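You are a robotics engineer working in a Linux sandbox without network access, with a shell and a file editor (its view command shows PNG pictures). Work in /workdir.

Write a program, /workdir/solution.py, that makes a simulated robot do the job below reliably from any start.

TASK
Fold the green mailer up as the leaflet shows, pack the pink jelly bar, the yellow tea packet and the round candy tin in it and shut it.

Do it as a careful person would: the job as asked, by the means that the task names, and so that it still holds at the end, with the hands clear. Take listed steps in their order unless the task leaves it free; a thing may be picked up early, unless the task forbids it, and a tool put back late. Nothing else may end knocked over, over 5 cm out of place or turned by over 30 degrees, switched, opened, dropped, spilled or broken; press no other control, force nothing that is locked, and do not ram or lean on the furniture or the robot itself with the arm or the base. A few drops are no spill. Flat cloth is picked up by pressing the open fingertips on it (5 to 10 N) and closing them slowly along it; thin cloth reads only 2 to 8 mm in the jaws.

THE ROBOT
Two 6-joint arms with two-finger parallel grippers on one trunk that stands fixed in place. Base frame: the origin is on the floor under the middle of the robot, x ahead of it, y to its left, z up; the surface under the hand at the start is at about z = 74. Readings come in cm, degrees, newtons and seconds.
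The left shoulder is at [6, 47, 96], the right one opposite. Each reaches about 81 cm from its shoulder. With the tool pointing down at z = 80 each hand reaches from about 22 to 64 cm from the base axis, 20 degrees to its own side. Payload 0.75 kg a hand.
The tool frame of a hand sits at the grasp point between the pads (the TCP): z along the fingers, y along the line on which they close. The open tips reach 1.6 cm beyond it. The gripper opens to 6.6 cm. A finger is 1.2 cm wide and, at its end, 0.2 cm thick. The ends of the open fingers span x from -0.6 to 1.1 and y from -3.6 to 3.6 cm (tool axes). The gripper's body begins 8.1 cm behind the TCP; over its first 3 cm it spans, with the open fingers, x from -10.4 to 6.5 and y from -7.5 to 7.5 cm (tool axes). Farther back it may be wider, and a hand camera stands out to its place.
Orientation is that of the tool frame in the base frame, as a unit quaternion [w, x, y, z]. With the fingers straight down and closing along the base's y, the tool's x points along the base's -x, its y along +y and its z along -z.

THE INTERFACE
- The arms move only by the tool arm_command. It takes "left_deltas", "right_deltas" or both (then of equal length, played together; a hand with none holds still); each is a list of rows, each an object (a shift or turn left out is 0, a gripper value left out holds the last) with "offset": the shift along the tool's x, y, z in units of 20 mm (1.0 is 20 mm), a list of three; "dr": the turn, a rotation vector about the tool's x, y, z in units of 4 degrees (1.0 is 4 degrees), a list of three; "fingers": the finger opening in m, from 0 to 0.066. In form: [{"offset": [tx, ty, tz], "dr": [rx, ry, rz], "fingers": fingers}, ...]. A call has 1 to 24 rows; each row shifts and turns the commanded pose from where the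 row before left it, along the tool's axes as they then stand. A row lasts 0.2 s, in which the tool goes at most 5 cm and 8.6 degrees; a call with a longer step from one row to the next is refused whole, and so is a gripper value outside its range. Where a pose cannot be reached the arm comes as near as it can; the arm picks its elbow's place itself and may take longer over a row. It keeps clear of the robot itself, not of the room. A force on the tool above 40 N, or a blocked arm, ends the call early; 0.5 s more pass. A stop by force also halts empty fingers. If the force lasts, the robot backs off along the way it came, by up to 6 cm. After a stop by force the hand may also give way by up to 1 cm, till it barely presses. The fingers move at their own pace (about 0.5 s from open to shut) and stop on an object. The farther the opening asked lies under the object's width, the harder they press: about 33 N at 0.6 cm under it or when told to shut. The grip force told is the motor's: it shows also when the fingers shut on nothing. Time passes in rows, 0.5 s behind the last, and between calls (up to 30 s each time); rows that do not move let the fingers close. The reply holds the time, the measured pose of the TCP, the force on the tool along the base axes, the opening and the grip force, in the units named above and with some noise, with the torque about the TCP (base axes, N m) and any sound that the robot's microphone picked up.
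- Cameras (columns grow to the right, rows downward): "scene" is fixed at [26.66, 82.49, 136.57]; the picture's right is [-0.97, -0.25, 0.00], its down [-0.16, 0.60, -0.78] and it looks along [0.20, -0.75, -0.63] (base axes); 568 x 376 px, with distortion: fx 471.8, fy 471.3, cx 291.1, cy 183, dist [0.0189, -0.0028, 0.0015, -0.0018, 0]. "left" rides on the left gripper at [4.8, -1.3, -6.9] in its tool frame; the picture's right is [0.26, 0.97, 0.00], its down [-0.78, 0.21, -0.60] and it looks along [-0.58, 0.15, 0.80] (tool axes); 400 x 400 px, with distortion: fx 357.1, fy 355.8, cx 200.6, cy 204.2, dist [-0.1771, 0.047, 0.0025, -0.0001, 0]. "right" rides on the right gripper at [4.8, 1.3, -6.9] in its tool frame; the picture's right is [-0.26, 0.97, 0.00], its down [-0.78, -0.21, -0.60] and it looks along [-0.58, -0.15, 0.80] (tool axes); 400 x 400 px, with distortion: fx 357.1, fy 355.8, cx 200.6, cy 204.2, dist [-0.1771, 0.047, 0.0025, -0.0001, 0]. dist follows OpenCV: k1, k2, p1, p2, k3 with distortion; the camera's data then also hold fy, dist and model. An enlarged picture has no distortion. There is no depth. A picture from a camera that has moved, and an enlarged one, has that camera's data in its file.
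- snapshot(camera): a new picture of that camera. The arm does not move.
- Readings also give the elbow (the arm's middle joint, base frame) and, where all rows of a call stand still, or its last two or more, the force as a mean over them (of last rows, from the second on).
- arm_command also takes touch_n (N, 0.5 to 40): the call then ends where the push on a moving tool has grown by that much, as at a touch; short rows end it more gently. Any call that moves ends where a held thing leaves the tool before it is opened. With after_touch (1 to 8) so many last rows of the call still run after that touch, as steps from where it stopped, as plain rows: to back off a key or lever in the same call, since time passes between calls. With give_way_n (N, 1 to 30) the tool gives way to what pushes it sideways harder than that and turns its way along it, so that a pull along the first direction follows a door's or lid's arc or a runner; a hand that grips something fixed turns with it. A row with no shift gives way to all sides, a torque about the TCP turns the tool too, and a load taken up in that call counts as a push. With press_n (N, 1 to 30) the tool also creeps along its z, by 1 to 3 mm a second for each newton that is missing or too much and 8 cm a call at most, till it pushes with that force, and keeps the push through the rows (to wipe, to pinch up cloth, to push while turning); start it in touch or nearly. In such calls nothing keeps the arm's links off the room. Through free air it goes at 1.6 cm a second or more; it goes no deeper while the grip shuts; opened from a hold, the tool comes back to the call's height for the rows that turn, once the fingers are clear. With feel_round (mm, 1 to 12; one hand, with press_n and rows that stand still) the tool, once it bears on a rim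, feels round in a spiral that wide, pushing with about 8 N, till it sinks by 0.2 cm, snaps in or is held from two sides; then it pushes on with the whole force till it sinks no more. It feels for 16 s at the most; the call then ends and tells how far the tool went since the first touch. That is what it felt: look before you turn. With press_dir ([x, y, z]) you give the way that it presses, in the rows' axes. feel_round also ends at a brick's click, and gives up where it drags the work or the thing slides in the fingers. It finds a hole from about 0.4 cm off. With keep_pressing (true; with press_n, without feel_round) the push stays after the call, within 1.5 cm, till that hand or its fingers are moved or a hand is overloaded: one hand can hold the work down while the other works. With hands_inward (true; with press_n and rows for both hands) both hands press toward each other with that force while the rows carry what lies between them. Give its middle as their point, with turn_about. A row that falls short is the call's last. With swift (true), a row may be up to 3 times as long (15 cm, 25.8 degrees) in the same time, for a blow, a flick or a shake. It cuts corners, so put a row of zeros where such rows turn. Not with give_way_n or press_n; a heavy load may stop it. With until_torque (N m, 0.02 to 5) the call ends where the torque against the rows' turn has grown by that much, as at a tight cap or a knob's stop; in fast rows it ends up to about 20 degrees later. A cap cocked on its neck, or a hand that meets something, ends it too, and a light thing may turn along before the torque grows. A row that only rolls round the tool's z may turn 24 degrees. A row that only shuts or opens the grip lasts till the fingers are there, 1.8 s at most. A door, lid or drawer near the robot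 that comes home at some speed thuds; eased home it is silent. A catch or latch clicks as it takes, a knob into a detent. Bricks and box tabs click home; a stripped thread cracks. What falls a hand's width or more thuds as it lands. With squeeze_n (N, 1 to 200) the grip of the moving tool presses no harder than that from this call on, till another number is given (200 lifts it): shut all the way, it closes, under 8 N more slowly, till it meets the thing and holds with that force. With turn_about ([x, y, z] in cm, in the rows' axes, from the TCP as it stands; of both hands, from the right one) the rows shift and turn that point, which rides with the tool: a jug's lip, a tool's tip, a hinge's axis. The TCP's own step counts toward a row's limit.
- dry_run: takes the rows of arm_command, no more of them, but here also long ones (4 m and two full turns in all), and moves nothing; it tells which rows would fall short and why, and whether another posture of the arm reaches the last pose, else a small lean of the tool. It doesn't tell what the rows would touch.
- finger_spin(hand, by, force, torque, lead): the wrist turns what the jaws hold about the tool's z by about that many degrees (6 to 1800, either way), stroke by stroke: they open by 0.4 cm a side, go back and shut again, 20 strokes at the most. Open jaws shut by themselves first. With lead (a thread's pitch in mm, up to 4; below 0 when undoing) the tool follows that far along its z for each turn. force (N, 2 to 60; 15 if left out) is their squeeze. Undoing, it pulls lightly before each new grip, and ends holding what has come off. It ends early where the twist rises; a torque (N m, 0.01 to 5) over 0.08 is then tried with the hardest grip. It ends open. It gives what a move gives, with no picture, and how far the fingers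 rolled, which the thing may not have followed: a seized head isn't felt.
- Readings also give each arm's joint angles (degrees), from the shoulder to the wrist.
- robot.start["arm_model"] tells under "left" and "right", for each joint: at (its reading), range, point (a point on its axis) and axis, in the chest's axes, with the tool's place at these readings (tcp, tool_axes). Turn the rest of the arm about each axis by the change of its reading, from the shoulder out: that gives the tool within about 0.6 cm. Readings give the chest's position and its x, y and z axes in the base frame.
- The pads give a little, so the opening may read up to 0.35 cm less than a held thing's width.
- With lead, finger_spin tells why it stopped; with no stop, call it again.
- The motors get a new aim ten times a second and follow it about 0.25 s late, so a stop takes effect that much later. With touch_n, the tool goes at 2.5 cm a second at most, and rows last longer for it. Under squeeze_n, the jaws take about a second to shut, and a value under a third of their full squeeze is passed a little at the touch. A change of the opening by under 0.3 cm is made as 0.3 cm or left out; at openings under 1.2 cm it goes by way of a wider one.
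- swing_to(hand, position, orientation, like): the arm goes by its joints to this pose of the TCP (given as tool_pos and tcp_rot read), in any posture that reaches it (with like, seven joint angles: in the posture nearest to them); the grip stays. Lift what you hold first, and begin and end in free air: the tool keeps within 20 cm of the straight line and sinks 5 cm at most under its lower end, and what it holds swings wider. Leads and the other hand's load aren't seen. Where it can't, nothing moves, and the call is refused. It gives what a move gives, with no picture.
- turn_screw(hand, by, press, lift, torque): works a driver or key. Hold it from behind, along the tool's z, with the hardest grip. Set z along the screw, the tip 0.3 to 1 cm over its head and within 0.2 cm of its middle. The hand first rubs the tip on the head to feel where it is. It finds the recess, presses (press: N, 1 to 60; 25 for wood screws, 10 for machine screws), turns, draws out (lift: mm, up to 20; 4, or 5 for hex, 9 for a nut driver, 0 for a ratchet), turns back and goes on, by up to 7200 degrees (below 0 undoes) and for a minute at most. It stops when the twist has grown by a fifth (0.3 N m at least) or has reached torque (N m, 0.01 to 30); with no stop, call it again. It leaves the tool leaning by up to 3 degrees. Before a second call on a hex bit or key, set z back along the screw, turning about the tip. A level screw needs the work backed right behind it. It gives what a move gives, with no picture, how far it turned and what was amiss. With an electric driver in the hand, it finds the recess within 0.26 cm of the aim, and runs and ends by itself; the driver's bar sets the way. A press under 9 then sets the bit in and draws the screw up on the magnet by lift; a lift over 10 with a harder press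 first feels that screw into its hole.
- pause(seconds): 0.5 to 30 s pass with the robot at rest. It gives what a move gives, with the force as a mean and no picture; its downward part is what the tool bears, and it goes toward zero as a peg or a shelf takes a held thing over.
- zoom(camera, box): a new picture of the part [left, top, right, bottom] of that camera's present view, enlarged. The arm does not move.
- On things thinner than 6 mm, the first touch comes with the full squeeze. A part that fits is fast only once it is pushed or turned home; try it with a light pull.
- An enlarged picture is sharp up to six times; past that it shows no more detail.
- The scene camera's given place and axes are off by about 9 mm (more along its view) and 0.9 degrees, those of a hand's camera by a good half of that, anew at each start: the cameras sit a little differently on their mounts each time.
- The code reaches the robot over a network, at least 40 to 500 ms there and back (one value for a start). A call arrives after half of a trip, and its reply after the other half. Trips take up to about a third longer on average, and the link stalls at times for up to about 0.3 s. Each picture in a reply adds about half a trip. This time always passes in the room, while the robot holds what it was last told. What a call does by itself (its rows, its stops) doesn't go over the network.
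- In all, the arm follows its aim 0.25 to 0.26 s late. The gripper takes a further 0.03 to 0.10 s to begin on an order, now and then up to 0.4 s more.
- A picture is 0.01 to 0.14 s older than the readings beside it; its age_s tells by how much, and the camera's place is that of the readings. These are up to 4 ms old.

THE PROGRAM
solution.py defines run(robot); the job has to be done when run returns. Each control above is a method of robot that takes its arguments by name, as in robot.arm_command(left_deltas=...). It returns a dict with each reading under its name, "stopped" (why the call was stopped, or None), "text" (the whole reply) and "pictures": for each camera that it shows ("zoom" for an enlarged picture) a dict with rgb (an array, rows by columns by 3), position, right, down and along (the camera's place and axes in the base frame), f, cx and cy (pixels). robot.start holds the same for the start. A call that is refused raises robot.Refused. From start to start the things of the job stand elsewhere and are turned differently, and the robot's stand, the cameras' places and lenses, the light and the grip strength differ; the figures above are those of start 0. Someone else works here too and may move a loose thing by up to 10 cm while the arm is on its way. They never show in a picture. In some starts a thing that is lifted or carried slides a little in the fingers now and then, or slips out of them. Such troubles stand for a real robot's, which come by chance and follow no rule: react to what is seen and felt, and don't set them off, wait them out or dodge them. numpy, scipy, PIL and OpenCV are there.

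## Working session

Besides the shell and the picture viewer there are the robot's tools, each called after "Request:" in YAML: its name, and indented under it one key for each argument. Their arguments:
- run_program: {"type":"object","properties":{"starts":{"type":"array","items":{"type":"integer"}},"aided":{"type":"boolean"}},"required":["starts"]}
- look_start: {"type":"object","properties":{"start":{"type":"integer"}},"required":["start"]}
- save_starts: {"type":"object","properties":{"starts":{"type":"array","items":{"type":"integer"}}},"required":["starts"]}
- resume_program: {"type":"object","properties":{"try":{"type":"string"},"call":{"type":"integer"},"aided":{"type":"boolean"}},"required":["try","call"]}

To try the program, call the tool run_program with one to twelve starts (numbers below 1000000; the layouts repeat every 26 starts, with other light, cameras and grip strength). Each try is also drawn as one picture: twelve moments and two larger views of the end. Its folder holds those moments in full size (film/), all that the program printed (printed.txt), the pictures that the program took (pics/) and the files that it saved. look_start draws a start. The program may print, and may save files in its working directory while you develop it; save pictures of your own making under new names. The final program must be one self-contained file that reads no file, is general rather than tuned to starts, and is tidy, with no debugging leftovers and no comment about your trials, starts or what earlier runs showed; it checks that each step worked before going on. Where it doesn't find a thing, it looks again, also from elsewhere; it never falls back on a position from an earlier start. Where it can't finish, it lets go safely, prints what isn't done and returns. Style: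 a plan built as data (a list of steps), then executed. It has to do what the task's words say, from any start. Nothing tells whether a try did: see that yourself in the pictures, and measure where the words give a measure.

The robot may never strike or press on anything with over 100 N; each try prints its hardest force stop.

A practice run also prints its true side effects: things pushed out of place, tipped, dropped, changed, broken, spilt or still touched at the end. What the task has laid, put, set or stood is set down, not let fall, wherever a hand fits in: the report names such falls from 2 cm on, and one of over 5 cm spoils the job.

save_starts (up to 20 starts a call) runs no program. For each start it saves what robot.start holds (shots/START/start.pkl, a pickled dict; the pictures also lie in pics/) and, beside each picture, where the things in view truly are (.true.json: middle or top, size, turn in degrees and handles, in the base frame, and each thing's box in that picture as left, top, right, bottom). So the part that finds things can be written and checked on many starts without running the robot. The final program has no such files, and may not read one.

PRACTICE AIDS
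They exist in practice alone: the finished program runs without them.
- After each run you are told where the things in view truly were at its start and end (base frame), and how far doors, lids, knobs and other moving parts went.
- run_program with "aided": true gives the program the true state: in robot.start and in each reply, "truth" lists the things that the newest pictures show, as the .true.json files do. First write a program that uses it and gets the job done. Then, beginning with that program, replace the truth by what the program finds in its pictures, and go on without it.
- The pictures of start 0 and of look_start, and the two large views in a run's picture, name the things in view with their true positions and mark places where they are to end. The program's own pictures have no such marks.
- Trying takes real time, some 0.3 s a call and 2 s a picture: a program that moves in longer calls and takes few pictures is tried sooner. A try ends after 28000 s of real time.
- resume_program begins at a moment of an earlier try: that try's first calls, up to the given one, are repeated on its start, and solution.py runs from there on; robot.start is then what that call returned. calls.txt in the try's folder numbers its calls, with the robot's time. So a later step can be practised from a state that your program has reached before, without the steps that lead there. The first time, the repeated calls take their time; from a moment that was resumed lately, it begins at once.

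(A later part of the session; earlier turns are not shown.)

```bash
cd /workdir; cat src/task.py
```

```text
class Packer(Lookout):
    """The steps of the job. Each begins from the mailer as last seen, so it can be tried again."""

    def __init__(self, robot):
        super().__init__(robot)
        self.attempt = 0
        self.by_side = False
        self.front_rest = 0
        self.items = {}

    def press(self, hand, k, force):
        self.play(press_on(hand, k, force))
        self.staying.add(hand)

    def lift(self, hand):
        self.play(lift_off(hand, self.keys[hand]))
        self.staying.discard(hand)

    def grip_key(self, hand, by_side=False, *style):
        y = 1.5 if self.folds[hand + " front ear"] > 30 else 4.5
        return side_grip(hand) if by_side else front_grip(hand, y, self.folds["front"], *style)

    def take(self, hand, k, by_side=False):
        self.play(pinch(hand, k))
        self.holder, self.by_side, self.front_rest = hand, by_side, self.folds["front"]
        self.staying.add(hand)
        self.check_grip()
        self.look()
        self.regrip(hand)

    def check_grip(self):
        arm, (thin, thick) = self.arms[self.holder], (0.55, 1.25) if self.by_side else (0.1, 0.5)
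        if not thin < arm.width < thick or arm.grip < 15:
            raise Trouble(f"the {self.holder} hand has no grip on the mailer")

    def release(self):
        if self.holder:
            self.play(let_go(self.holder, self.keys[self.holder]))
            self.staying.discard(self.holder)
            self.holder = None

    def set_front(self, angle):
        """Lean the gripped front wall to this angle."""
        k = self.keys[self.holder]
        x, _, z = key_pose(k)[:3, 1]
        self.follow(self.holder, [about_front(k, angle - np.degrees(np.arctan2(x, z)) % 180)], turn=3, rest=True)
        self.folds["front"] = angle

    def best_place(self, moves, hands):
        """Where these hands, keeping their places on the mailer, should draw it for these moves; and the room there."""
        grips = {hand: self.keys[hand] for hand in hands}
        return self.spot([to(hand, k) for hand, k in grips.items()] + moves, grips)

    def bring(self, moves, followed=False):
        """With the hand that grips it, bring the mailer to where these moves have room; says whether it moved."""
        hands = [self.holder, other(self.holder)][:1 + followed]
        place, _ = self.best_place(moves, hands)
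        if np.all(place == self.place()):
            return False
        self.drag(place, hands)
        return True

    def make_room(self, moves):
        """Leave the mailer standing free where these moves have room."""
        enough = min(1.0, self.spot(moves)[1] - 0.3)
        for _ in range(3):
            if self.holder:
                self.bring(let_go(self.holder, self.keys[self.holder]) + moves)
                self.release()
                self.look()
            if self.room(moves) >= enough:
                break
            place, room = self.spot(moves)
            options = [(hand, self.grip_key(hand, False, lean, roll)) for lean in (35, 15, 0, 50) for roll in (-90, 90) for hand in HANDS]
            rooms = [min(self.room(pinch(hand, k)) + 0.3, self.way_room(place[None], {hand: k})[0],
                         self.room(pinch(hand, k), place[None])[0] + 0.5, 2) - n / 30 for n, (hand, k) in enumerate(options)]
            if max(rooms) < -0.3:
                rooms = [self.room(pinch(hand, k)) for hand, k in options]
            self.take(*options[np.argmax(rooms)])
            enough -= 0.3
        self.release()

    def hold(self, hand, work, wall=None, by_side=False):
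        """Have this hand hold the mailer, by the side wall or with the front wall at this angle, at a place where
        the moves that work(grip) gives have room."""
        def planned(k, wall_now):
            final = k if wall is None else about_front(k, wall - wall_now)
            return [along(hand, [final])] + work(final)

        k, held = self.grip_key(hand, by_side), self.keys[hand]
        anew = pinch(hand, k) + planned(k, self.folds["front"])
        if (self.holder, self.by_side) != (hand, by_side) or gap(key_pose(k), key_pose(held))[1] > 12 or (
                self.best_place(planned(held, self.folds["front"]), [hand])[1] < min(0.4, self.spot(anew)[1] - 0.5)):
            self.make_room(anew if self.spot(anew)[1] > 0.6 else pinch(hand, k))
            self.take(hand, self.grip_key(hand, by_side), by_side)
        self.check_grip()
        self.regrip(hand)
        if wall is not None:
            self.set_front(wall)
        if self.bring(work(self.keys[hand])):
            self.look()

    def work(self, holder, moves, wall=None, by_side=False):
        """Hold the mailer and make these moves, which are worked out anew from the last look."""
        self.hold(holder, moves, wall, by_side)
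        self.play(moves(self.keys[holder]))

    def explore(self):
        for hand in HANDS:
            self.arms.settle(hand)
        views = [View(self.robot.snapshot(camera=name)["pictures"][name]) for name in ("scene", *HANDS)]
        place, seen = find_blank(views, (38, 5), 28, range(-180, 180, 4))
        if seen < 300:
            for hand in HANDS:
                self.park(hand)
            raise Trouble("the flat mailer is not found")
        self.box = standing(place)
        self.leaflet_x = max(59, self.card_points()[:, 0].max())
        views = self.calibrate()
        self.table_x, self.leaflet_x, self.board = survey(views, self.box)
        self.things["board"] = apply(self.board, slab(BOARD))

    def slide(self, place):
        """Press the flat blank with a fingertip of each hand that reaches it and draw it toward a place."""
        way, keys = self.way_to(place), {}
        for hand in HANDS:
            options = [press_on(hand, mirror(key((x, y, 0), 0, (5, lean)), side_of(hand)), 9)
                       for x, y in DRAW_BY for lean in (12, 27, 40)]
            rooms = [min(self.hand_rooms(hand, moves, way).min(), 1.5) - n / 40 for n, moves in enumerate(options)]
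            if max(rooms) > -0.4:
                keys[hand] = options[np.argmax(rooms)]
        if len(keys) < 2:
            hand = "right" if "right" in keys else "left"
            keys = {hand: press_on(hand, mirror(key((3, 0, 0), 0, (5, 20)), side_of(hand)), 9)}
            place = np.r_[place[:2], self.place()[2]]
        for hand, moves in keys.items():
            self.play(moves)
        self.drag(place, list(keys), 0)
        for hand in keys:
            self.lift(hand)

    def start_front(self):
        push, down = ((10, 2), (8, 1.5), (12, 2), (9, 4))[self.attempt % 4]
        moves = press_on("left", HOLD_FLAT, 18) + flick_front(push, down) + press_on("left", HOLD_FRONT, 15) + crease_front()
        for enough in (1.2, 0.6, 0.3, 0):
            place, _ = self.spot(moves, None, range(-5, 21, 5), enough)
            if np.all(place == self.place()):
                break
            self.slide(place)
            self.look()
        self.press("left", HOLD_FLAT, 18)
        self.follow("left", [moved(self.keys["left"], push=(-4, 0, -18))])
        self.look()
        self.play(flick_front(push, down))
        self.lift("left")

    def crease_front(self):
        self.press("left", HOLD_FRONT, 15)
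        self.look()
        self.play(crease_front())
        self.lift("left")

    def raise_back(self):
        self.hold("right", lambda grip: under_lid(grip) + press_on("right", HOLD_BACK, 15) + raise_back(), self.folds["front"] + 8)
        self.play(under_lid(self.keys["right"]))
        self.release()
        self.press("right", HOLD_BACK, 15)
        self.play(raise_back())
        self.lift("right")

    def crease_back(self):
        def pressing(lean):
            return [to("right", back_key(112, lean)), along("right", [back_key(160, lean)])]

        rest, hold = self.folds["back"], press_on("right", HOLD_STRIP, 16)
        self.make_room(hold + lay_back(rest) + pressing(40) + ease_back())
        self.press("right", HOLD_STRIP, 16)
        self.play(lay_back(self.folds["back"]))
        self.staying.add("left")
        self.lift("right")
        self.look({"back": 138})
        start = self.folds["back"]
        lean = max((32, 40, 48, 24, 56), key=lambda lean: min(self.room(pressing(lean)), 1))
        self.play([to("right", back_key(start - 25, lean)), along("right", [back_key(start, lean)], step=1.0)])
        for stage in range(1, 12):
            self.follow("right", [back_key(start + 3 * stage, lean, min(4 + 1.5 * stage, 20))] * 2, step=1.0)
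            tip = apply(inverse(self.box) @ self.arms["right"].true, cuboid((-0.35, 0.85), (-0.2, 0.2), TIP[2:]))
            pressed = np.degrees(np.arctan2(tip[:, 2] - CARD, tip[:, 0] - 5.15)).max()
            if pressed > 161 + 2 * self.attempt or np.linalg.norm(self.arms["right"].force) > 34:
                break
        self.follow("right", [back_key(start, lean), back_key(start - 25, lean)], step=1.0)
        self.press("right", HOLD_STRIP, 16)
        self.play(ease_back())
        self.staying.discard("left")
        self.lift("right")
        self.folds.update({"left back ear": -20, "right back ear": -20})

    def fold_ears(self, hand):
        def moves(_):
            ears = [(end, self.folds[wall], self.folds[f"{hand} {wall} ear"]) for end, wall in ((1, "back"), (-1, "front"))]
            return sum((fold_ear(hand, end, 87 if end < 0 else wall, ear) for end, wall, ear in ears if ear < 84), [])

        self.work(other(hand), moves, 87)

    def start_side(self, side):
        """Roll the mailer onto this side's strip, which starts the outer wall's fold."""
        def moves(grip):
            return rock(hand, grip, side_of(side), 62 + 3 * self.attempt)

        hand = other(side)
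        self.hold(hand, moves, self.front_rest + 4 * (self.folds[hand + " inner"] < 60) if self.holder else None)
        self.make_way(hand, [], self.card_points()[::9] + 14 * UP)
        self.play(moves(self.keys[hand]))

    def roll_side(self, hand):
        outer, slope = np.cumsum([self.folds[f"{hand} {part}"] for part in ("outer", "top", "inner")])[[0, 2]]
        first, then = (raise_strip(hand), curl_strip(hand)) if slope < 125 else (take_curled(hand, outer, slope), [])
        if self.folds["back"] < 87:
            first = right_back(hand, self.folds["back"]) + first
        rest = then + roll_strip(hand) + close_strip(hand) + seat_tab(hand) + leave_strip(hand)
        whole = self.spot([to(other(hand), front_grip(other(hand), 1.5, 88))] + first + rest)[1] > 0.4
        self.hold(other(hand), lambda _: first + rest * int(whole), 88.5)
        self.play(first)
        if not whole:
            self.bring(rest, followed=True)
        self.arms.text = ""
        self.play(then + roll_strip(hand))
        for opening in (0.8, 0.7, 0.85, 0.8):
            self.play(close_strip(hand))
            if self.arms[hand].width < 1.2:
                self.play(seat_tab(hand, opening))
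            if "click" in self.arms.text:
                break
            self.play(lower_strip(hand, self.arms[hand].width + 0.3))
        self.play(leave_strip(hand))

    def open_lid(self):
        self.work("left", lambda _: open_lid("right", self.folds["lid"]))

    def fold_flap(self):
        self.work("left", lambda _: fold_flap("right", self.folds["lid"]), by_side=True)

    def bend_wing(self, hand):
        def moves(_):
            return bend_wing(hand, self.folds["lid"], self.folds[hand + " wing"])

        self.hold(other(hand), lambda grip: moves(grip) + fold_wing(hand, self.folds["lid"]), by_side=True)
        self.play(moves(None))

    def fold_wing(self, hand):
        self.work(other(hand), lambda _: fold_wing(hand, self.folds["lid"], self.folds[hand + " wing"]), by_side=True)

    def shut_lid(self):
        def tip():
            return tip_lid("left", self.folds["lid"], self.folds["flap"])

        for hand in HANDS:
            if self.folds[hand + " wing"] < 82:
                self.fold_wing(hand)
                self.look({hand + " wing": 92})
        rest = shut_lid("left") + press_lid("left")
        self.hold("right", lambda grip: let_go("right", grip) + tip() + rest, by_side=True)
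        self.play(tip())
        self.release()
        self.folds.update(lid=25, flap=124)
        self.park("right")
        self.play(rest)

    def level_at(self, point):
        """The height of what a thing at this point would stand on."""
        if np.all(np.abs(apply(inverse(self.board), point)[:2]) < np.array(BOARD[:2]) / 2):
            return TABLE_Z + BOARD[2]
        return TABLE_Z + CARD * np.all(np.abs(apply(inverse(self.box), point)[:2]) < (5.15, 7.6))

    def note(self, view, name, near, span):
        """Look for an item in a view and keep its pose; says whether it is there."""
        pose = find_item(view, name, near, span, self.level_at(near))
        if pose is not None and pose[2, 3] != self.level_at(pose[:3, 3]):
            pose = find_item(view, name, pose[:3, 3], 4, self.level_at(pose[:3, 3]))
        if pose is not None:
            self.items[name] = pose
            self.things[name] = apply(pose, slab(ITEMS[name]))
        return pose is not None

    def find(self, name):
        """Look from above: over the board, on the way to the mailer, and round them; says whether the item is seen."""
        board, box = self.board[:3, 3], self.box[:3, 3]
        round_board = [board + shift for shift in ((-10, 0, 0), (10, 0, 0), (0, -12, 0))]
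        for target, first in product((board, (board + box) / 2, box, *round_board), (0, 5)):
            with suppress(Trouble):
                self.turn_to("right", target, FROM_ABOVE[first:])
                view = self.shot("right")
                for neighbour in set(ITEMS) - set(self.packed) - {name}:
                    self.note(view, neighbour, target, 20)
                if self.note(view, name, target, 20):
                    return True
        return False

    def grasp(self, name):
        """The hand's pose for the best of the ways to take an item."""
        arm, size = self.arms["right"], ITEMS[name]
        cloud = np.vstack([self.card_points(), *(points for thing, points in self.things.items() if thing not in (name, "board"))])
        options = []
        for turn, tilt in product(range(0, 360, 20 if name == "candy tin" else 180), (0, -10, 10, -18, 18)):
            hold = frame(rx(np.radians(tilt)), (0, 0, 0.4 + abs(tilt) / 20)) @ key_pose(item_key(0, 0, -0.4, 0))
            pose = self.items[name] @ frame(rz(np.radians(turn))) @ hold
            if all(arm.allows(arm.kin.solve(frame(p=up * UP) @ pose), OPEN) for up in (0, 8)):
                twist = abs(np.degrees(arm.kin.solve(pose)[5]))
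                clear = min(self.clearance("right", pose, min(size[1] + 2.2, OPEN), cloud), 0.8)
                options.append((clear - abs(tilt) / 20 - twist / 400, pose))
        if not options:
            raise Trouble(f"the {name} is out of reach")
        return max(options, key=lambda option: option[0])[1]

    def pick(self, name):
        """Come down on an item, looking at it on the way, and lift it."""
        arm, size = self.arms["right"], ITEMS[name]
        self.idle.discard("right")
        for _ in range(4):
            before = self.items[name]
            self.reach("right", frame(p=5 * UP) @ self.grasp(name), OPEN)
            if self.note(self.shot("right"), name, before[:3, 3], 5):
                if gap(before, self.items[name])[0] < 1.2:
                    break
            elif not self.find(name):
                raise Trouble(f"the {name} is gone")
        pose = self.grasp(name)
        opening = min(size[1] + 2.2, OPEN)
        self.arms.play({"right": line(arm.true, frame(p=2.5 * UP) @ pose, 1.5) + line(frame(p=2.5 * UP) @ pose, pose, 1.0)},
                       {"right": opening})
        self.arms.play({"right": [pose] * 2}, {"right": 0}, rest=False, squeeze_n=10 if name == "candy tin" else 4.5)
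        for _ in range(3):
            if arm.width > size[1] + 0.1:
                self.arms.take(self.robot.pause(seconds=1))
        self.things.pop(name)
        self.arms.play({"right": line(pose, frame(p=2.5 * UP) @ pose, 1.3)}, rest=False)

    def check_held(self, name):
        if not -0.7 < self.arms["right"].width - ITEMS[name][1] < 0.5:
            raise Trouble(f"the {name} is not in the hand")

    def carry_in(self, name, y, level):
        size = ITEMS[name]
        self.pick(name)
        self.check_held(name)
        body = apply(inverse(key_pose(item_key(0, 0, 0, 0))), block(size))
        self.load["right"] = hull_planes(body), body
        self.staying.add("right")
        self.look()
        for move in put_in(size, y, level):
            if self.arms["right"].opening == 0:
                self.check_held(name)
            self.play([move])
        self.load.clear()
        self.staying.discard("right")

    def inside(self, pose):
        return pose is not None and np.all(np.abs(apply(inverse(self.box), pose[:3, 3])[:2]) < (3.2, 6.2))

    def seen_inside(self, name, level):
        self.turn_to("right", self.box[:3, 3], FROM_ABOVE)
        return self.inside(find_item(self.shot("right"), name, self.box[:3, 3], 8, TABLE_Z + level))

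    def pack(self, name, y, level):
        if name not in self.packed:
            self.make_room(put_in(ITEMS[name], y, level) + pinch("left", side_grip("left")))
            if not self.find(name):
                raise Trouble(f"the {name} is not found")
            if not self.inside(self.items[name]):
                self.carry_in(name, y, level)
            self.packed.append(name)
        if not self.seen_inside(name, level) and self.find(name) and not self.inside(self.items[name]):
            self.packed.remove(name)
            raise Trouble(f"the {name} lies outside the mailer")
        self.things.pop(name, None)

    def check(self, goal):
        """Look at the folds that a step should have made; gives what is amiss, or None."""
        self.look({name: expected for name, (expected, _, _) in goal.items()})
        for name, (_, low, high) in goal.items():
            if not low <= self.folds[name] <= high:
                return f"the {name} panel stands at {self.folds[name]:.0f} degrees"
        for side in HANDS:
            if f"{side} top" in goal:
                self.fixed |= {name: goal[name][0] for name in locked(side)} | dict.fromkeys(["front", "back", *ears(side)], 90)
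                self.folds |= self.fixed

    def back_off(self, hand):
        """Open the fingers a little and draw the hand away from whatever it touches."""
        arm = self.arms[hand]
        start, inward = arm.true, unit((arm.kin.shoulder - arm.true[:3, 3]) * [1, 1, 0])
        for shift in (UP - 6 * start[:3, 2], 6 * UP, 5 * UP + 3 * inward, 5 * UP + (3, 0, 0)):
            with suppress(Trouble):
                self.arms.play({hand: [start] * 3 + line(start, frame(p=shift) @ start, 1.5)},
                               {hand: arm.width + 2}, squeeze_n=200)
                break
        self.idle.add(hand)

    def let_all_go(self):
        for hand in sorted(set(HANDS) - self.idle, key=lambda hand: hand in self.staying):
            self.back_off(hand)
        self.holder = None
        self.staying.clear()
        self.load.clear()


def locked(side):
    """A side wall that has not locked springs back, so its outer panel tells."""
    return {f"{side} outer": (90, 83, 98), f"{side} top": (81, -10, 125), f"{side} inner": (98, -10, 135)}


def ears(side):
    return {f"{side} {wall} ear": (89, 83, 125) for wall in ("front", "back")}


# Each step: what it does, its method and arguments, and the folds that must be seen after it (expected, least, most).
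PLAN = [
    ("find the mailer and the board", Packer.explore, (), {}),
    ("start the front wall's fold", Packer.start_front, (), {"front": (23, 16, 110)}),
    ("fold the front wall up", Packer.crease_front, (), {"front": (77, 62, 100)}),
    ("start the back wall's fold", Packer.raise_back, (), {"back": (40, 28, 100)}),
    ("fold the back wall up", Packer.crease_back, (), {"back": (89, 82, 97)}),
    ("fold the left ears in", Packer.fold_ears, ("left",), ears("left")),
    ("fold the right ears in", Packer.fold_ears, ("right",), ears("right")),
    ("start the right side wall's fold", Packer.start_side, ("right",), {"right outer": (25, 16, 100)}),
    ("roll the right side wall in and lock it", Packer.roll_side, ("right",), locked("right")),
    ("lean the lid back", Packer.open_lid, (), {"lid": (-14, -30, -6)}),
    ("start the left side wall's fold", Packer.start_side, ("left",), {"left outer": (25, 16, 100)}),
    ("roll the left side wall in and lock it", Packer.roll_side, ("left",), locked("left")),
    ("pack the jelly bar", Packer.pack, ("jelly bar", 2.8, CARD), {}),
    ("pack the tea packet", Packer.pack, ("tea packet", -2.3, CARD), {}),
    ("pack the candy tin", Packer.pack, ("candy tin", 0, 2.1), {}),
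    ("fold the flap in", Packer.fold_flap, (), {"flap": (57, 40, 80)}),
    ("start the right wing's fold", Packer.bend_wing, ("right",), {"right wing": (43, 30, 110)}),
    ("fold the right wing in", Packer.fold_wing, ("right",), {"right wing": (92, 84, 115)}),
    ("start the left wing's fold", Packer.bend_wing, ("left",), {"left wing": (43, 30, 110)}),
    ("fold the left wing in", Packer.fold_wing, ("left",), {"left wing": (92, 84, 115)}),
    ("shut the lid", Packer.shut_lid, (), {"lid": (90, 85, 100), "flap": (88, 80, 130)}),
]


def carry_out(packer, step, arguments, goal):
    """Try a step a few times; gives what was amiss the last time, or None once it has worked."""
    for packer.attempt in range(6):
        try:
            if packer.attempt and packer.board is not None and not packer.check(goal) and goal:
                return None
            step(packer, *arguments)
            if goal and (fault := packer.check(goal)):
                raise Trouble(fault)
            return None
        except (Trouble, packer.robot.Refused) as trouble:
            amiss = trouble
            packer.let_all_go()
    return amiss


def run(robot):
    packer = Packer(robot)
    for number, (_, *step) in enumerate(PLAN):
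        if amiss := carry_out(packer, *step):
            print(f"Stopped: {amiss}. Not done: " + "; ".join(words for words, *_ in PLAN[number:]) + ".")
            break
    for hand in HANDS:
        with suppress(Trouble):
            packer.park(hand)
```

```bash
cd /workdir; cat src/ops.py
```

```text
# A move is (hand, keys, options). With options None the hand travels through free air to its one key.
def cos(a):
    return np.cos(np.radians(a))


def sin(a):
    return np.sin(np.radians(a))


def to(hand, k):
    return hand, [k], None


def along(hand, keys, **options):
    return hand, list(keys), options


def press_on(hand, k, force):
    """Set a fingertip on the flat card and hold it down."""
    k = set_on(k, CARD, force)
    return [to(hand, moved(k, 2 * UP)), along(hand, [moved(k), k], step=0.8, rest=True)]


def lift_off(hand, k):
    return [along(hand, [moved(k), moved(k, 2.2 * UP)], step=1.0)]


def on_wall(end, radius, angle, y, off=0.0):
    """A point by the front (end -1) or back (end 1) wall, off cm outside its plane."""
    return end * (5.15 + radius * cos(angle) + off * sin(angle)), y, CARD / 2 + radius * sin(angle) - off * cos(angle)


def flick_front(push, down):
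    """Set a fingertip on the table before the front wall, push against its edge and take it up along its arc."""
    def at(angle, out=0.0, push=0, down=0):
        radial = np.array([-cos(angle), 0, sin(angle)])
        k = set_on(key((-5.15 + 0.3 * min(angle / 30, 1), -6.3, 0), 90, (-3, -28), OPEN, 1), 0)
        return moved(k, (5.9 + out) * radial, -radial * push - UP * down)

    return [to("right", moved(at(0, 0.8), 1.3 * UP)),
            along("right", [at(0, 0.8, 0, down), at(0, 0, 2, down), at(0, 0, push / 2, down), at(0, 0, push, down / 2)], step=0.5),
            along("right", [at(a, 0, np.interp(a, (20, 45), (push, 5))) for a in (0, 3, 6, 9, 12, 16, 20, *range(25, 66, 5))]),
            along("right", [at(65, 1.2), at(40, 2)])]


def crease_front():
    def at(radius, angle, back=-6, opening=3.5):
        return key(on_wall(-1, radius, angle, -5), 90, (back, -36), opening, 1)

    return [to("right", at(7, 12, -3, OPEN)),
            along("right", [at(5.4, 14, -3, OPEN), at(4.6, 32, -8, OPEN), at(4.2, 55, -10, OPEN), at(4.2, 90, -8, 5)], step=1.2),
            along("right", [at(4.4, a) for a in (104, 119, 134, 149, 153)], step=1.2),
            along("right", [at(4.7, 130), at(5.2, 95), at(8, 80)], step=2)]


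def about_front(k, angle):
    """The key turned inward about the front wall's crease."""
    return turned(k, (-5.15, 0, CARD / 2), (0, angle, 0))


def front_grip(hand, y, wall, lean=35, roll=-90):
    return about_front(mirror(key((-5.15, y, 2.8), roll, (0, lean)), side_of(hand)), wall - 90)


def side_grip(hand):
    return mirror(key((-0.8, 8.0, 4.0), 180, (-38, 0)), side_of(hand))


def drawn_back(k, distance, opening):
    return moved(k, -distance * key_pose(k)[:3, 2], opening=opening)


def pinch(hand, k):
    return [to(hand, drawn_back(k, 5.5, 3.8)), along(hand, [moved(k, opening=3.8), moved(k, opening=2), k, k], rest=True)]


def let_go(hand, k):
    return [along(hand, [k, moved(k, opening=3.4), drawn_back(k, 5.5, 3.4)])]


def lid_key(a, y=4.8, radius=11.8):
    return key(on_wall(1, radius, a, y), max(18 - a * 1.05, -92), (-15 + min(a, 60) * 0.25, 53 + min(a, 40) * 0.35), OPEN, 1)


def under_lid(grip):
    at = lid_key
    raised = turned(turned(grip, (25.9, 0, 0), (0, 9, 0)), (25.9, -6, 0), (4, 0, 0))
    return [to("left", moved(at(0, 14), 1.5 * UP)), along("right", [raised]),
            along("left", [at(1.5, 14), at(1.5, 9), at(2)]), along("right", [grip])]


def raise_back():
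    at = lid_key
    return [along("left", [at(a) for a in (8, 18, 32, 48)], step=2), along("left", [at(a) for a in (63, 75, 85, 93)], step=2),
            along("left", [at(a, 4) for a in (75, 55, 40)] + [at(38, 15)], step=3)]


def lay_back(rest):
    def at(a, y=3.8):
        return lid_key(a, y, 12.8)

    return [to("left", at(rest - 14, 15)), along("left", [at(rest - 14), at(rest + 5)], step=2),
            along("left", [at(a) for a in np.linspace(rest + 5, 105, 5)[1:]] + [lid_key(120)], step=2),
            along("left", [lid_key(132), lid_key(141)], step=2)]


def back_key(angle, lean, force=0):
    slant = (180 - angle) / 2
    return key(on_wall(1, 4.8, angle, -4.5, 0.15), 0, (5, -lean), push=(-force * sin(slant), 0, -force * cos(slant)))


def ease_back():
    return [along("left", [lid_key(a) for a in (125, 105, 88, 74)] + [lid_key(74, 15)], step=3)]


DRAW_BY = (0, 11), (3, 11), (-3, 11), (8, 10), (0, 17), (-3, 17), (15, 6), (-8, 10)
HOLD_FLAT = key((3, -5.3, 0), 0, (12, 32))
HOLD_FRONT = key((3.7, 3, 0), 0, (15, 32))
HOLD_BACK = key((-1, -2.5, 0), 180, (-12, -38))
HOLD_STRIP = key((0, -15.5, 0), 90, (0, -42), OPEN)


def fold_in(hand, place, start, spare):
    """Sweep a panel inward with one finger, and squeeze it against the panel that it hangs on till the fingers are
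    spare cm apart. place(angle, depth, reach, opening) gives the key for a fingertip so far from their crease."""
    def at(angle, radius, behind=1.3):
        depth = radius * sin(angle) - 0.2 * cos(angle)
        return place(angle, depth, radius * cos(angle) + 0.6 * sin(angle), max(depth + 0.15 + behind, 0))

    shut = place(180, spare / 2 + 0.2, -2.8, spare)
    return [to(hand, at(start - 28, 5.4)),
            along(hand, [at(a, 3.25) for a in np.linspace(start - 24, 72, 8)], step=1.0),
            along(hand, [at(100, 3.1, 1.0), at(125, 3.0, 0.5)], step=1.0),
            along(hand, [at(150, 2.9, 0.1)] + [shut] * 4, step=1.2),
            along(hand, [at(140, 3.0, 0.8), at(100, 3.3), at(65, 5.3, 1.2)], step=2)]


def from_side(hand, end, hinge, heights, leans, pivot, tilt):
    """For fold_in on an upright crease of a panel that stands at the front (end -1) or back (end 1),
    tilted outward about a pivot this high."""
    def place(angle, depth, reach, opening):
        height, lean = (np.interp(angle, (70, 165), ends) for ends in (heights, leans))
        k = key((end * (5.15 - depth), hinge + reach, height), -90, (0, lean), opening, -end)
        return mirror(turned(k, (end * 5.15, 0, pivot), (0, end * tilt, 0)), side_of(hand))

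    return place


def fold_ear(hand, end, wall, start=0):
    return fold_in(hand, from_side(hand, end, 8.0, (1.8, 2.8), (42, 57), CARD / 2, 90 - wall), start, 0.85)


def right_back(hand, start):
    """Push the back wall upright from behind with the outer finger."""
    def at(angle, away=0):
        k = drawn_back(key(on_wall(1, 4.4, 90, 7.0, 0.15), -90, (0, 55), OPEN, 1), away, OPEN)
        return mirror(turned(k, (5.15, 0, CARD / 2), (0, 90 - angle, 0)), side_of(hand))

    return [to(hand, at(start - 12, 4)), along(hand, [at(start - 12), at(96), at(96), at(start - 8), at(start - 8, 4)], step=1.0)]


def fold_wing(hand, lid, start=42):
    return fold_in(hand, from_side(hand, 1, 7.2, (10.6, 11.3), (62, 70), 5.95, -lid), start, 0)


def bend_wing(hand, lid, start=0, most=88):
    def at(angle, opening=0, away=0):
        k = drawn_back(key((5.15, 7.2 + 2.9, 5.95 + 5.9), -90, (0, 46)), away, opening)
        k = turned(turned(k, (5.15, 7.2, 0), (0, 0, angle)), (5.15, 0, 5.95), (0, -lid, 0))
        return mirror(k, side_of(hand))

    back = 0.56 * most - 6
    return [to(hand, at(start, 5, 4.5)), along(hand, [at(start, 5), at(start, 2), at(start), at(start)], rest=True),
            along(hand, [at(a) for a in np.linspace(start, most, 8)[1:]]),
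            along(hand, [at(a) for a in np.linspace(most, back, 4)[1:]] + [at(back, 3), at(back, 3, 4.5)], step=2)]


def rock(hand, grip, side, top=55):
    def at(angle):
        return turned(moved(grip, -0.2 * UP * (angle > 0)), (0, side * 8.33, 0), (-side * angle, 0, 0))

    return [along(hand, [at(a) for a in np.linspace(0, top, 7)[1:]], step=2),
            along(hand, [at(a) for a in np.linspace(top, 0, 5)[1:]], step=3),
            along(hand, [moved(grip, opening=1.6)] * 3 + [grip] * 3, rest=True)]


def strip_key(hand, y, z, lean, roll, opening=0, push=0):
    """The inner finger's tip by a side wall."""
    return mirror(key((-0.6, y, z), roll, (-4 - (roll + 174) / 15, lean), opening, 1, (0, 0, -push)), side_of(hand))


def astride(hand, y, z, outer_z, outer_y=8.45, push=0):
    lean = np.degrees(np.arctan2(z - outer_z, outer_y - y))
    return strip_key(hand, y, z, lean, -172 + 0.6 * lean, min(np.hypot(z - outer_z, outer_y - y), OPEN), push)


def raise_strip(hand):
    def at(angle, radius, lean):
        return strip_key(hand, 8.33 + radius * cos(angle), 0.15 + radius * sin(angle), lean, -174 + 1.8 * lean)

    return [to(hand, at(7, 14, 40)),
            along(hand, [at(8, 10.5, 40), at(25, 10, 42), at(45, 9.8, 40), at(65, 9.6, 35), at(85, 9.6, 28)], step=2)]


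def curl_strip(hand):
    def at(angle, radius, lean, opening=0):
        return strip_key(hand, 8.0 + radius * cos(angle), 5.95 + radius * sin(angle), lean, -174 + 1.8 * lean, opening)

    return [along(hand, [at(110, 3.8, 24), at(135, 4.0, 15, 3), astride(hand, 4.2, 7.8, 7.0, 10.7),
                         astride(hand, 3.7, 6.4, 5.0, 9.9), astride(hand, 3.6, 5.8, 4.7, 8.6)], step=1.2)]


def take_curled(hand, outer, slope):
    """Come astride a strip that is curled already, its inner wall at this slope, and set its outer wall up."""
    def at(part, spare=0.15):
        a, b = outer + part * (90 - outer), slope + part * (185 - slope)
        y, z = 8.33 + 5.8 * cos(a) + 0.6 * cos(b - 50), 0.15 + 5.8 * sin(a) + 0.6 * sin(b - 50)
        return astride(hand, y + 3.5 * cos(b) + spare * sin(b), z + 3.5 * sin(b) - spare * cos(b),
                       0.15 + 4.7 * sin(a) - spare * cos(a), 8.33 + 4.7 * cos(a) + spare * sin(a))

    return [to(hand, drawn_back(at(0, 0.8), 3.5, at(0, 0.8)[OPENING])),
            along(hand, [at(0, 0.8), at(0), at(0.33), at(0.67), at(1), astride(hand, 3.6, 5.8, 4.7, 8.6)], step=1.0)]


def roll_strip(hand):
    return [along(hand, [astride(hand, 3.7, 4.8, 4.1), astride(hand, 4.0, 3.6, 3.3), astride(hand, 4.5, 2.5, 2.5),
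                         astride(hand, 5.2, 1.5, 1.7)], step=0.8)]


def close_strip(hand):
    return [along(hand, [astride(hand, 6.0, 1.7, 1.9), astride(hand, 6.8, 2.1, 2.2, 8.4), astride(hand, 7.5, 2.6, 2.6, 8.2),
                         astride(hand, 7.5, 2.8, 2.8, 8.2)], step=0.6)]


def seat_tab(hand, opening=0.8):
    def at(z, push):
        return astride(hand, 7.9 - opening / 2, z, z, 7.9 + opening / 2, push)

    return [along(hand, [at(3.4, 0)] * 2), along(hand, [at(2.2, 8), at(1.4, 10)], step=0.4)]


def lower_strip(hand, width):
    return [along(hand, [astride(hand, 8.45 - width, 2.6, 2.6), astride(hand, 8.45 - width, 1.4, 1.6)])]


def leave_strip(hand):
    return [along(hand, [astride(hand, 6.4, 2.6, 2.6, 9.6), astride(hand, 6.4, 8, 8, 9.6)], step=2)]


def on_lid(angle, s, y, off=0.0):
    """A point s cm from the lid's crease and off cm outside its plane; the lid stands upright at angle 0."""
    return 5.15 - s * sin(angle) + off * cos(angle), y, 5.95 + s * cos(angle) + off * sin(angle)


def open_lid(hand, start=0, end=-50):
    def at(angle, off=-0.4):
        return mirror(key(on_lid(angle, 8, 4.5, off), -130, (-30 - 0.3 * angle, 42)), side_of(hand))

    return [to(hand, at(start, -2.5)), along(hand, [at(a) for a in np.linspace(start, end, 5)], step=2),
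            along(hand, [at(end / 2), at(0, -1)], step=3)]


def on_flap(lid, flap, d, y, off=0.0):
    x, _, z = on_lid(lid, 9.85, y)
    return x - d * sin(lid + flap) + off * cos(lid + flap), y, z + d * cos(lid + flap) + off * sin(lid + flap)


def fold_flap(hand, lid, most=112):
    def at(angle, y=4.2, opening=0):
        k = key((5.15, y, 5.95 + 9.85 + 2.8), 90, (0, 82), opening)
        k = turned(turned(k, (5.15, 0, 5.95 + 9.85), (0, -angle, 0)), (5.15, 0, 5.95), (0, -lid, 0))
        return mirror(k, side_of(hand))

    back = 0.56 * most - 6
    return [to(hand, at(0, 9.5, 5)), along(hand, [at(0, opening=5), at(0, opening=2), at(0), at(0)], rest=True),
            along(hand, [at(a) for a in np.linspace(0, most, 9)[1:]]),
            along(hand, [at(a) for a in np.linspace(most, back, 4)[1:]] + [at(back, opening=3), at(back, 9.5, 3)], step=2)]


def lid_grip(hand, lid, flap, d=3.2, s=6.6, off=0.15):
    """One fingertip on the flap, d cm from their crease, and the other on the lid."""
    front, back = np.array(on_flap(lid, flap, d, 0.5, off)), np.array(on_lid(lid, s, 0.5, off))
    x, _, z = back - front
    k = key(back, -90, (0, 20), np.hypot(x, z), 1)
    return mirror(turned(k, back, (0, -np.degrees(np.arctan2(z, x)), 0)), side_of(hand))


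def tip_lid(hand, lid, flap, most=124):
    def at(*place):
        return lid_grip(hand, *place)

    return [to(hand, at(lid, flap, 3.0, 8.0, 1.3)),
            along(hand, [at(lid, flap, 3.2, 7.8), at(lid + 14, flap + 8, 3.2, 7.4), at(14, 85, 3.2, 6.8)], step=1.0),
            along(hand, [at(20, 105), at(24, most), at(25, most)], step=1.0)]


def shut_lid(hand, most=124):
    def at(*place):
        return lid_grip(hand, *place)

    return [along(hand, [at(a, most) for a in (34, 42, 50)], step=1.0), along(hand, [at(58, most), at(66, most)], step=0.8)]


def press_lid(hand):
    def at(angle, s, pitch, opening, off=0.15, push=0):
        point = on_lid(angle, s, 0.5, off)
        return mirror(turned(key(point, -90, (0, 20), opening, 1, (0, 0, -push)), point, (0, -pitch, 0)), side_of(hand))

    return [along(hand, [at(69, 6.6, 24, 3.9), at(72, 6.8, 8, 5)], step=0.8),
            along(hand, [at(80, 7, -4, 5.5), at(90, 7, -8, 5.5, push=4), at(93, 7, -8, 5.5, push=8)], step=0.6),
            along(hand, [at(90, 7, -8, 5.5), at(90, 7, -8, 5.5, 4)], step=0.8)]


def item_key(x, y, z, opening):
    return key((x, y, z + 0.4), 180, (-22, 0), opening)


def put_in(size, y, level):
    """Lower a held thing into the mailer, slide it up to the back wall and let go."""
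    def at(x, z, opening=0):
        return item_key(x, y, level + z, opening)

    x, wide = min(4.2 - size[0] / 2, 1.0), size[1] + 0.6
    last = x + (1.1 if size[0] > 7 else 0)
    return [to("right", at(x, 8.5 - level)), along("right", [at(x, 3), at(x, 0.6), at(last, 0.4), at(last, -0.1)], step=1.2, rest=True),
            along("right", [at(last, -0.1, wide)], grip=wide), along("right", [at(x, 8.5 - level, wide)], step=2.5, squeeze_n=200)]
```

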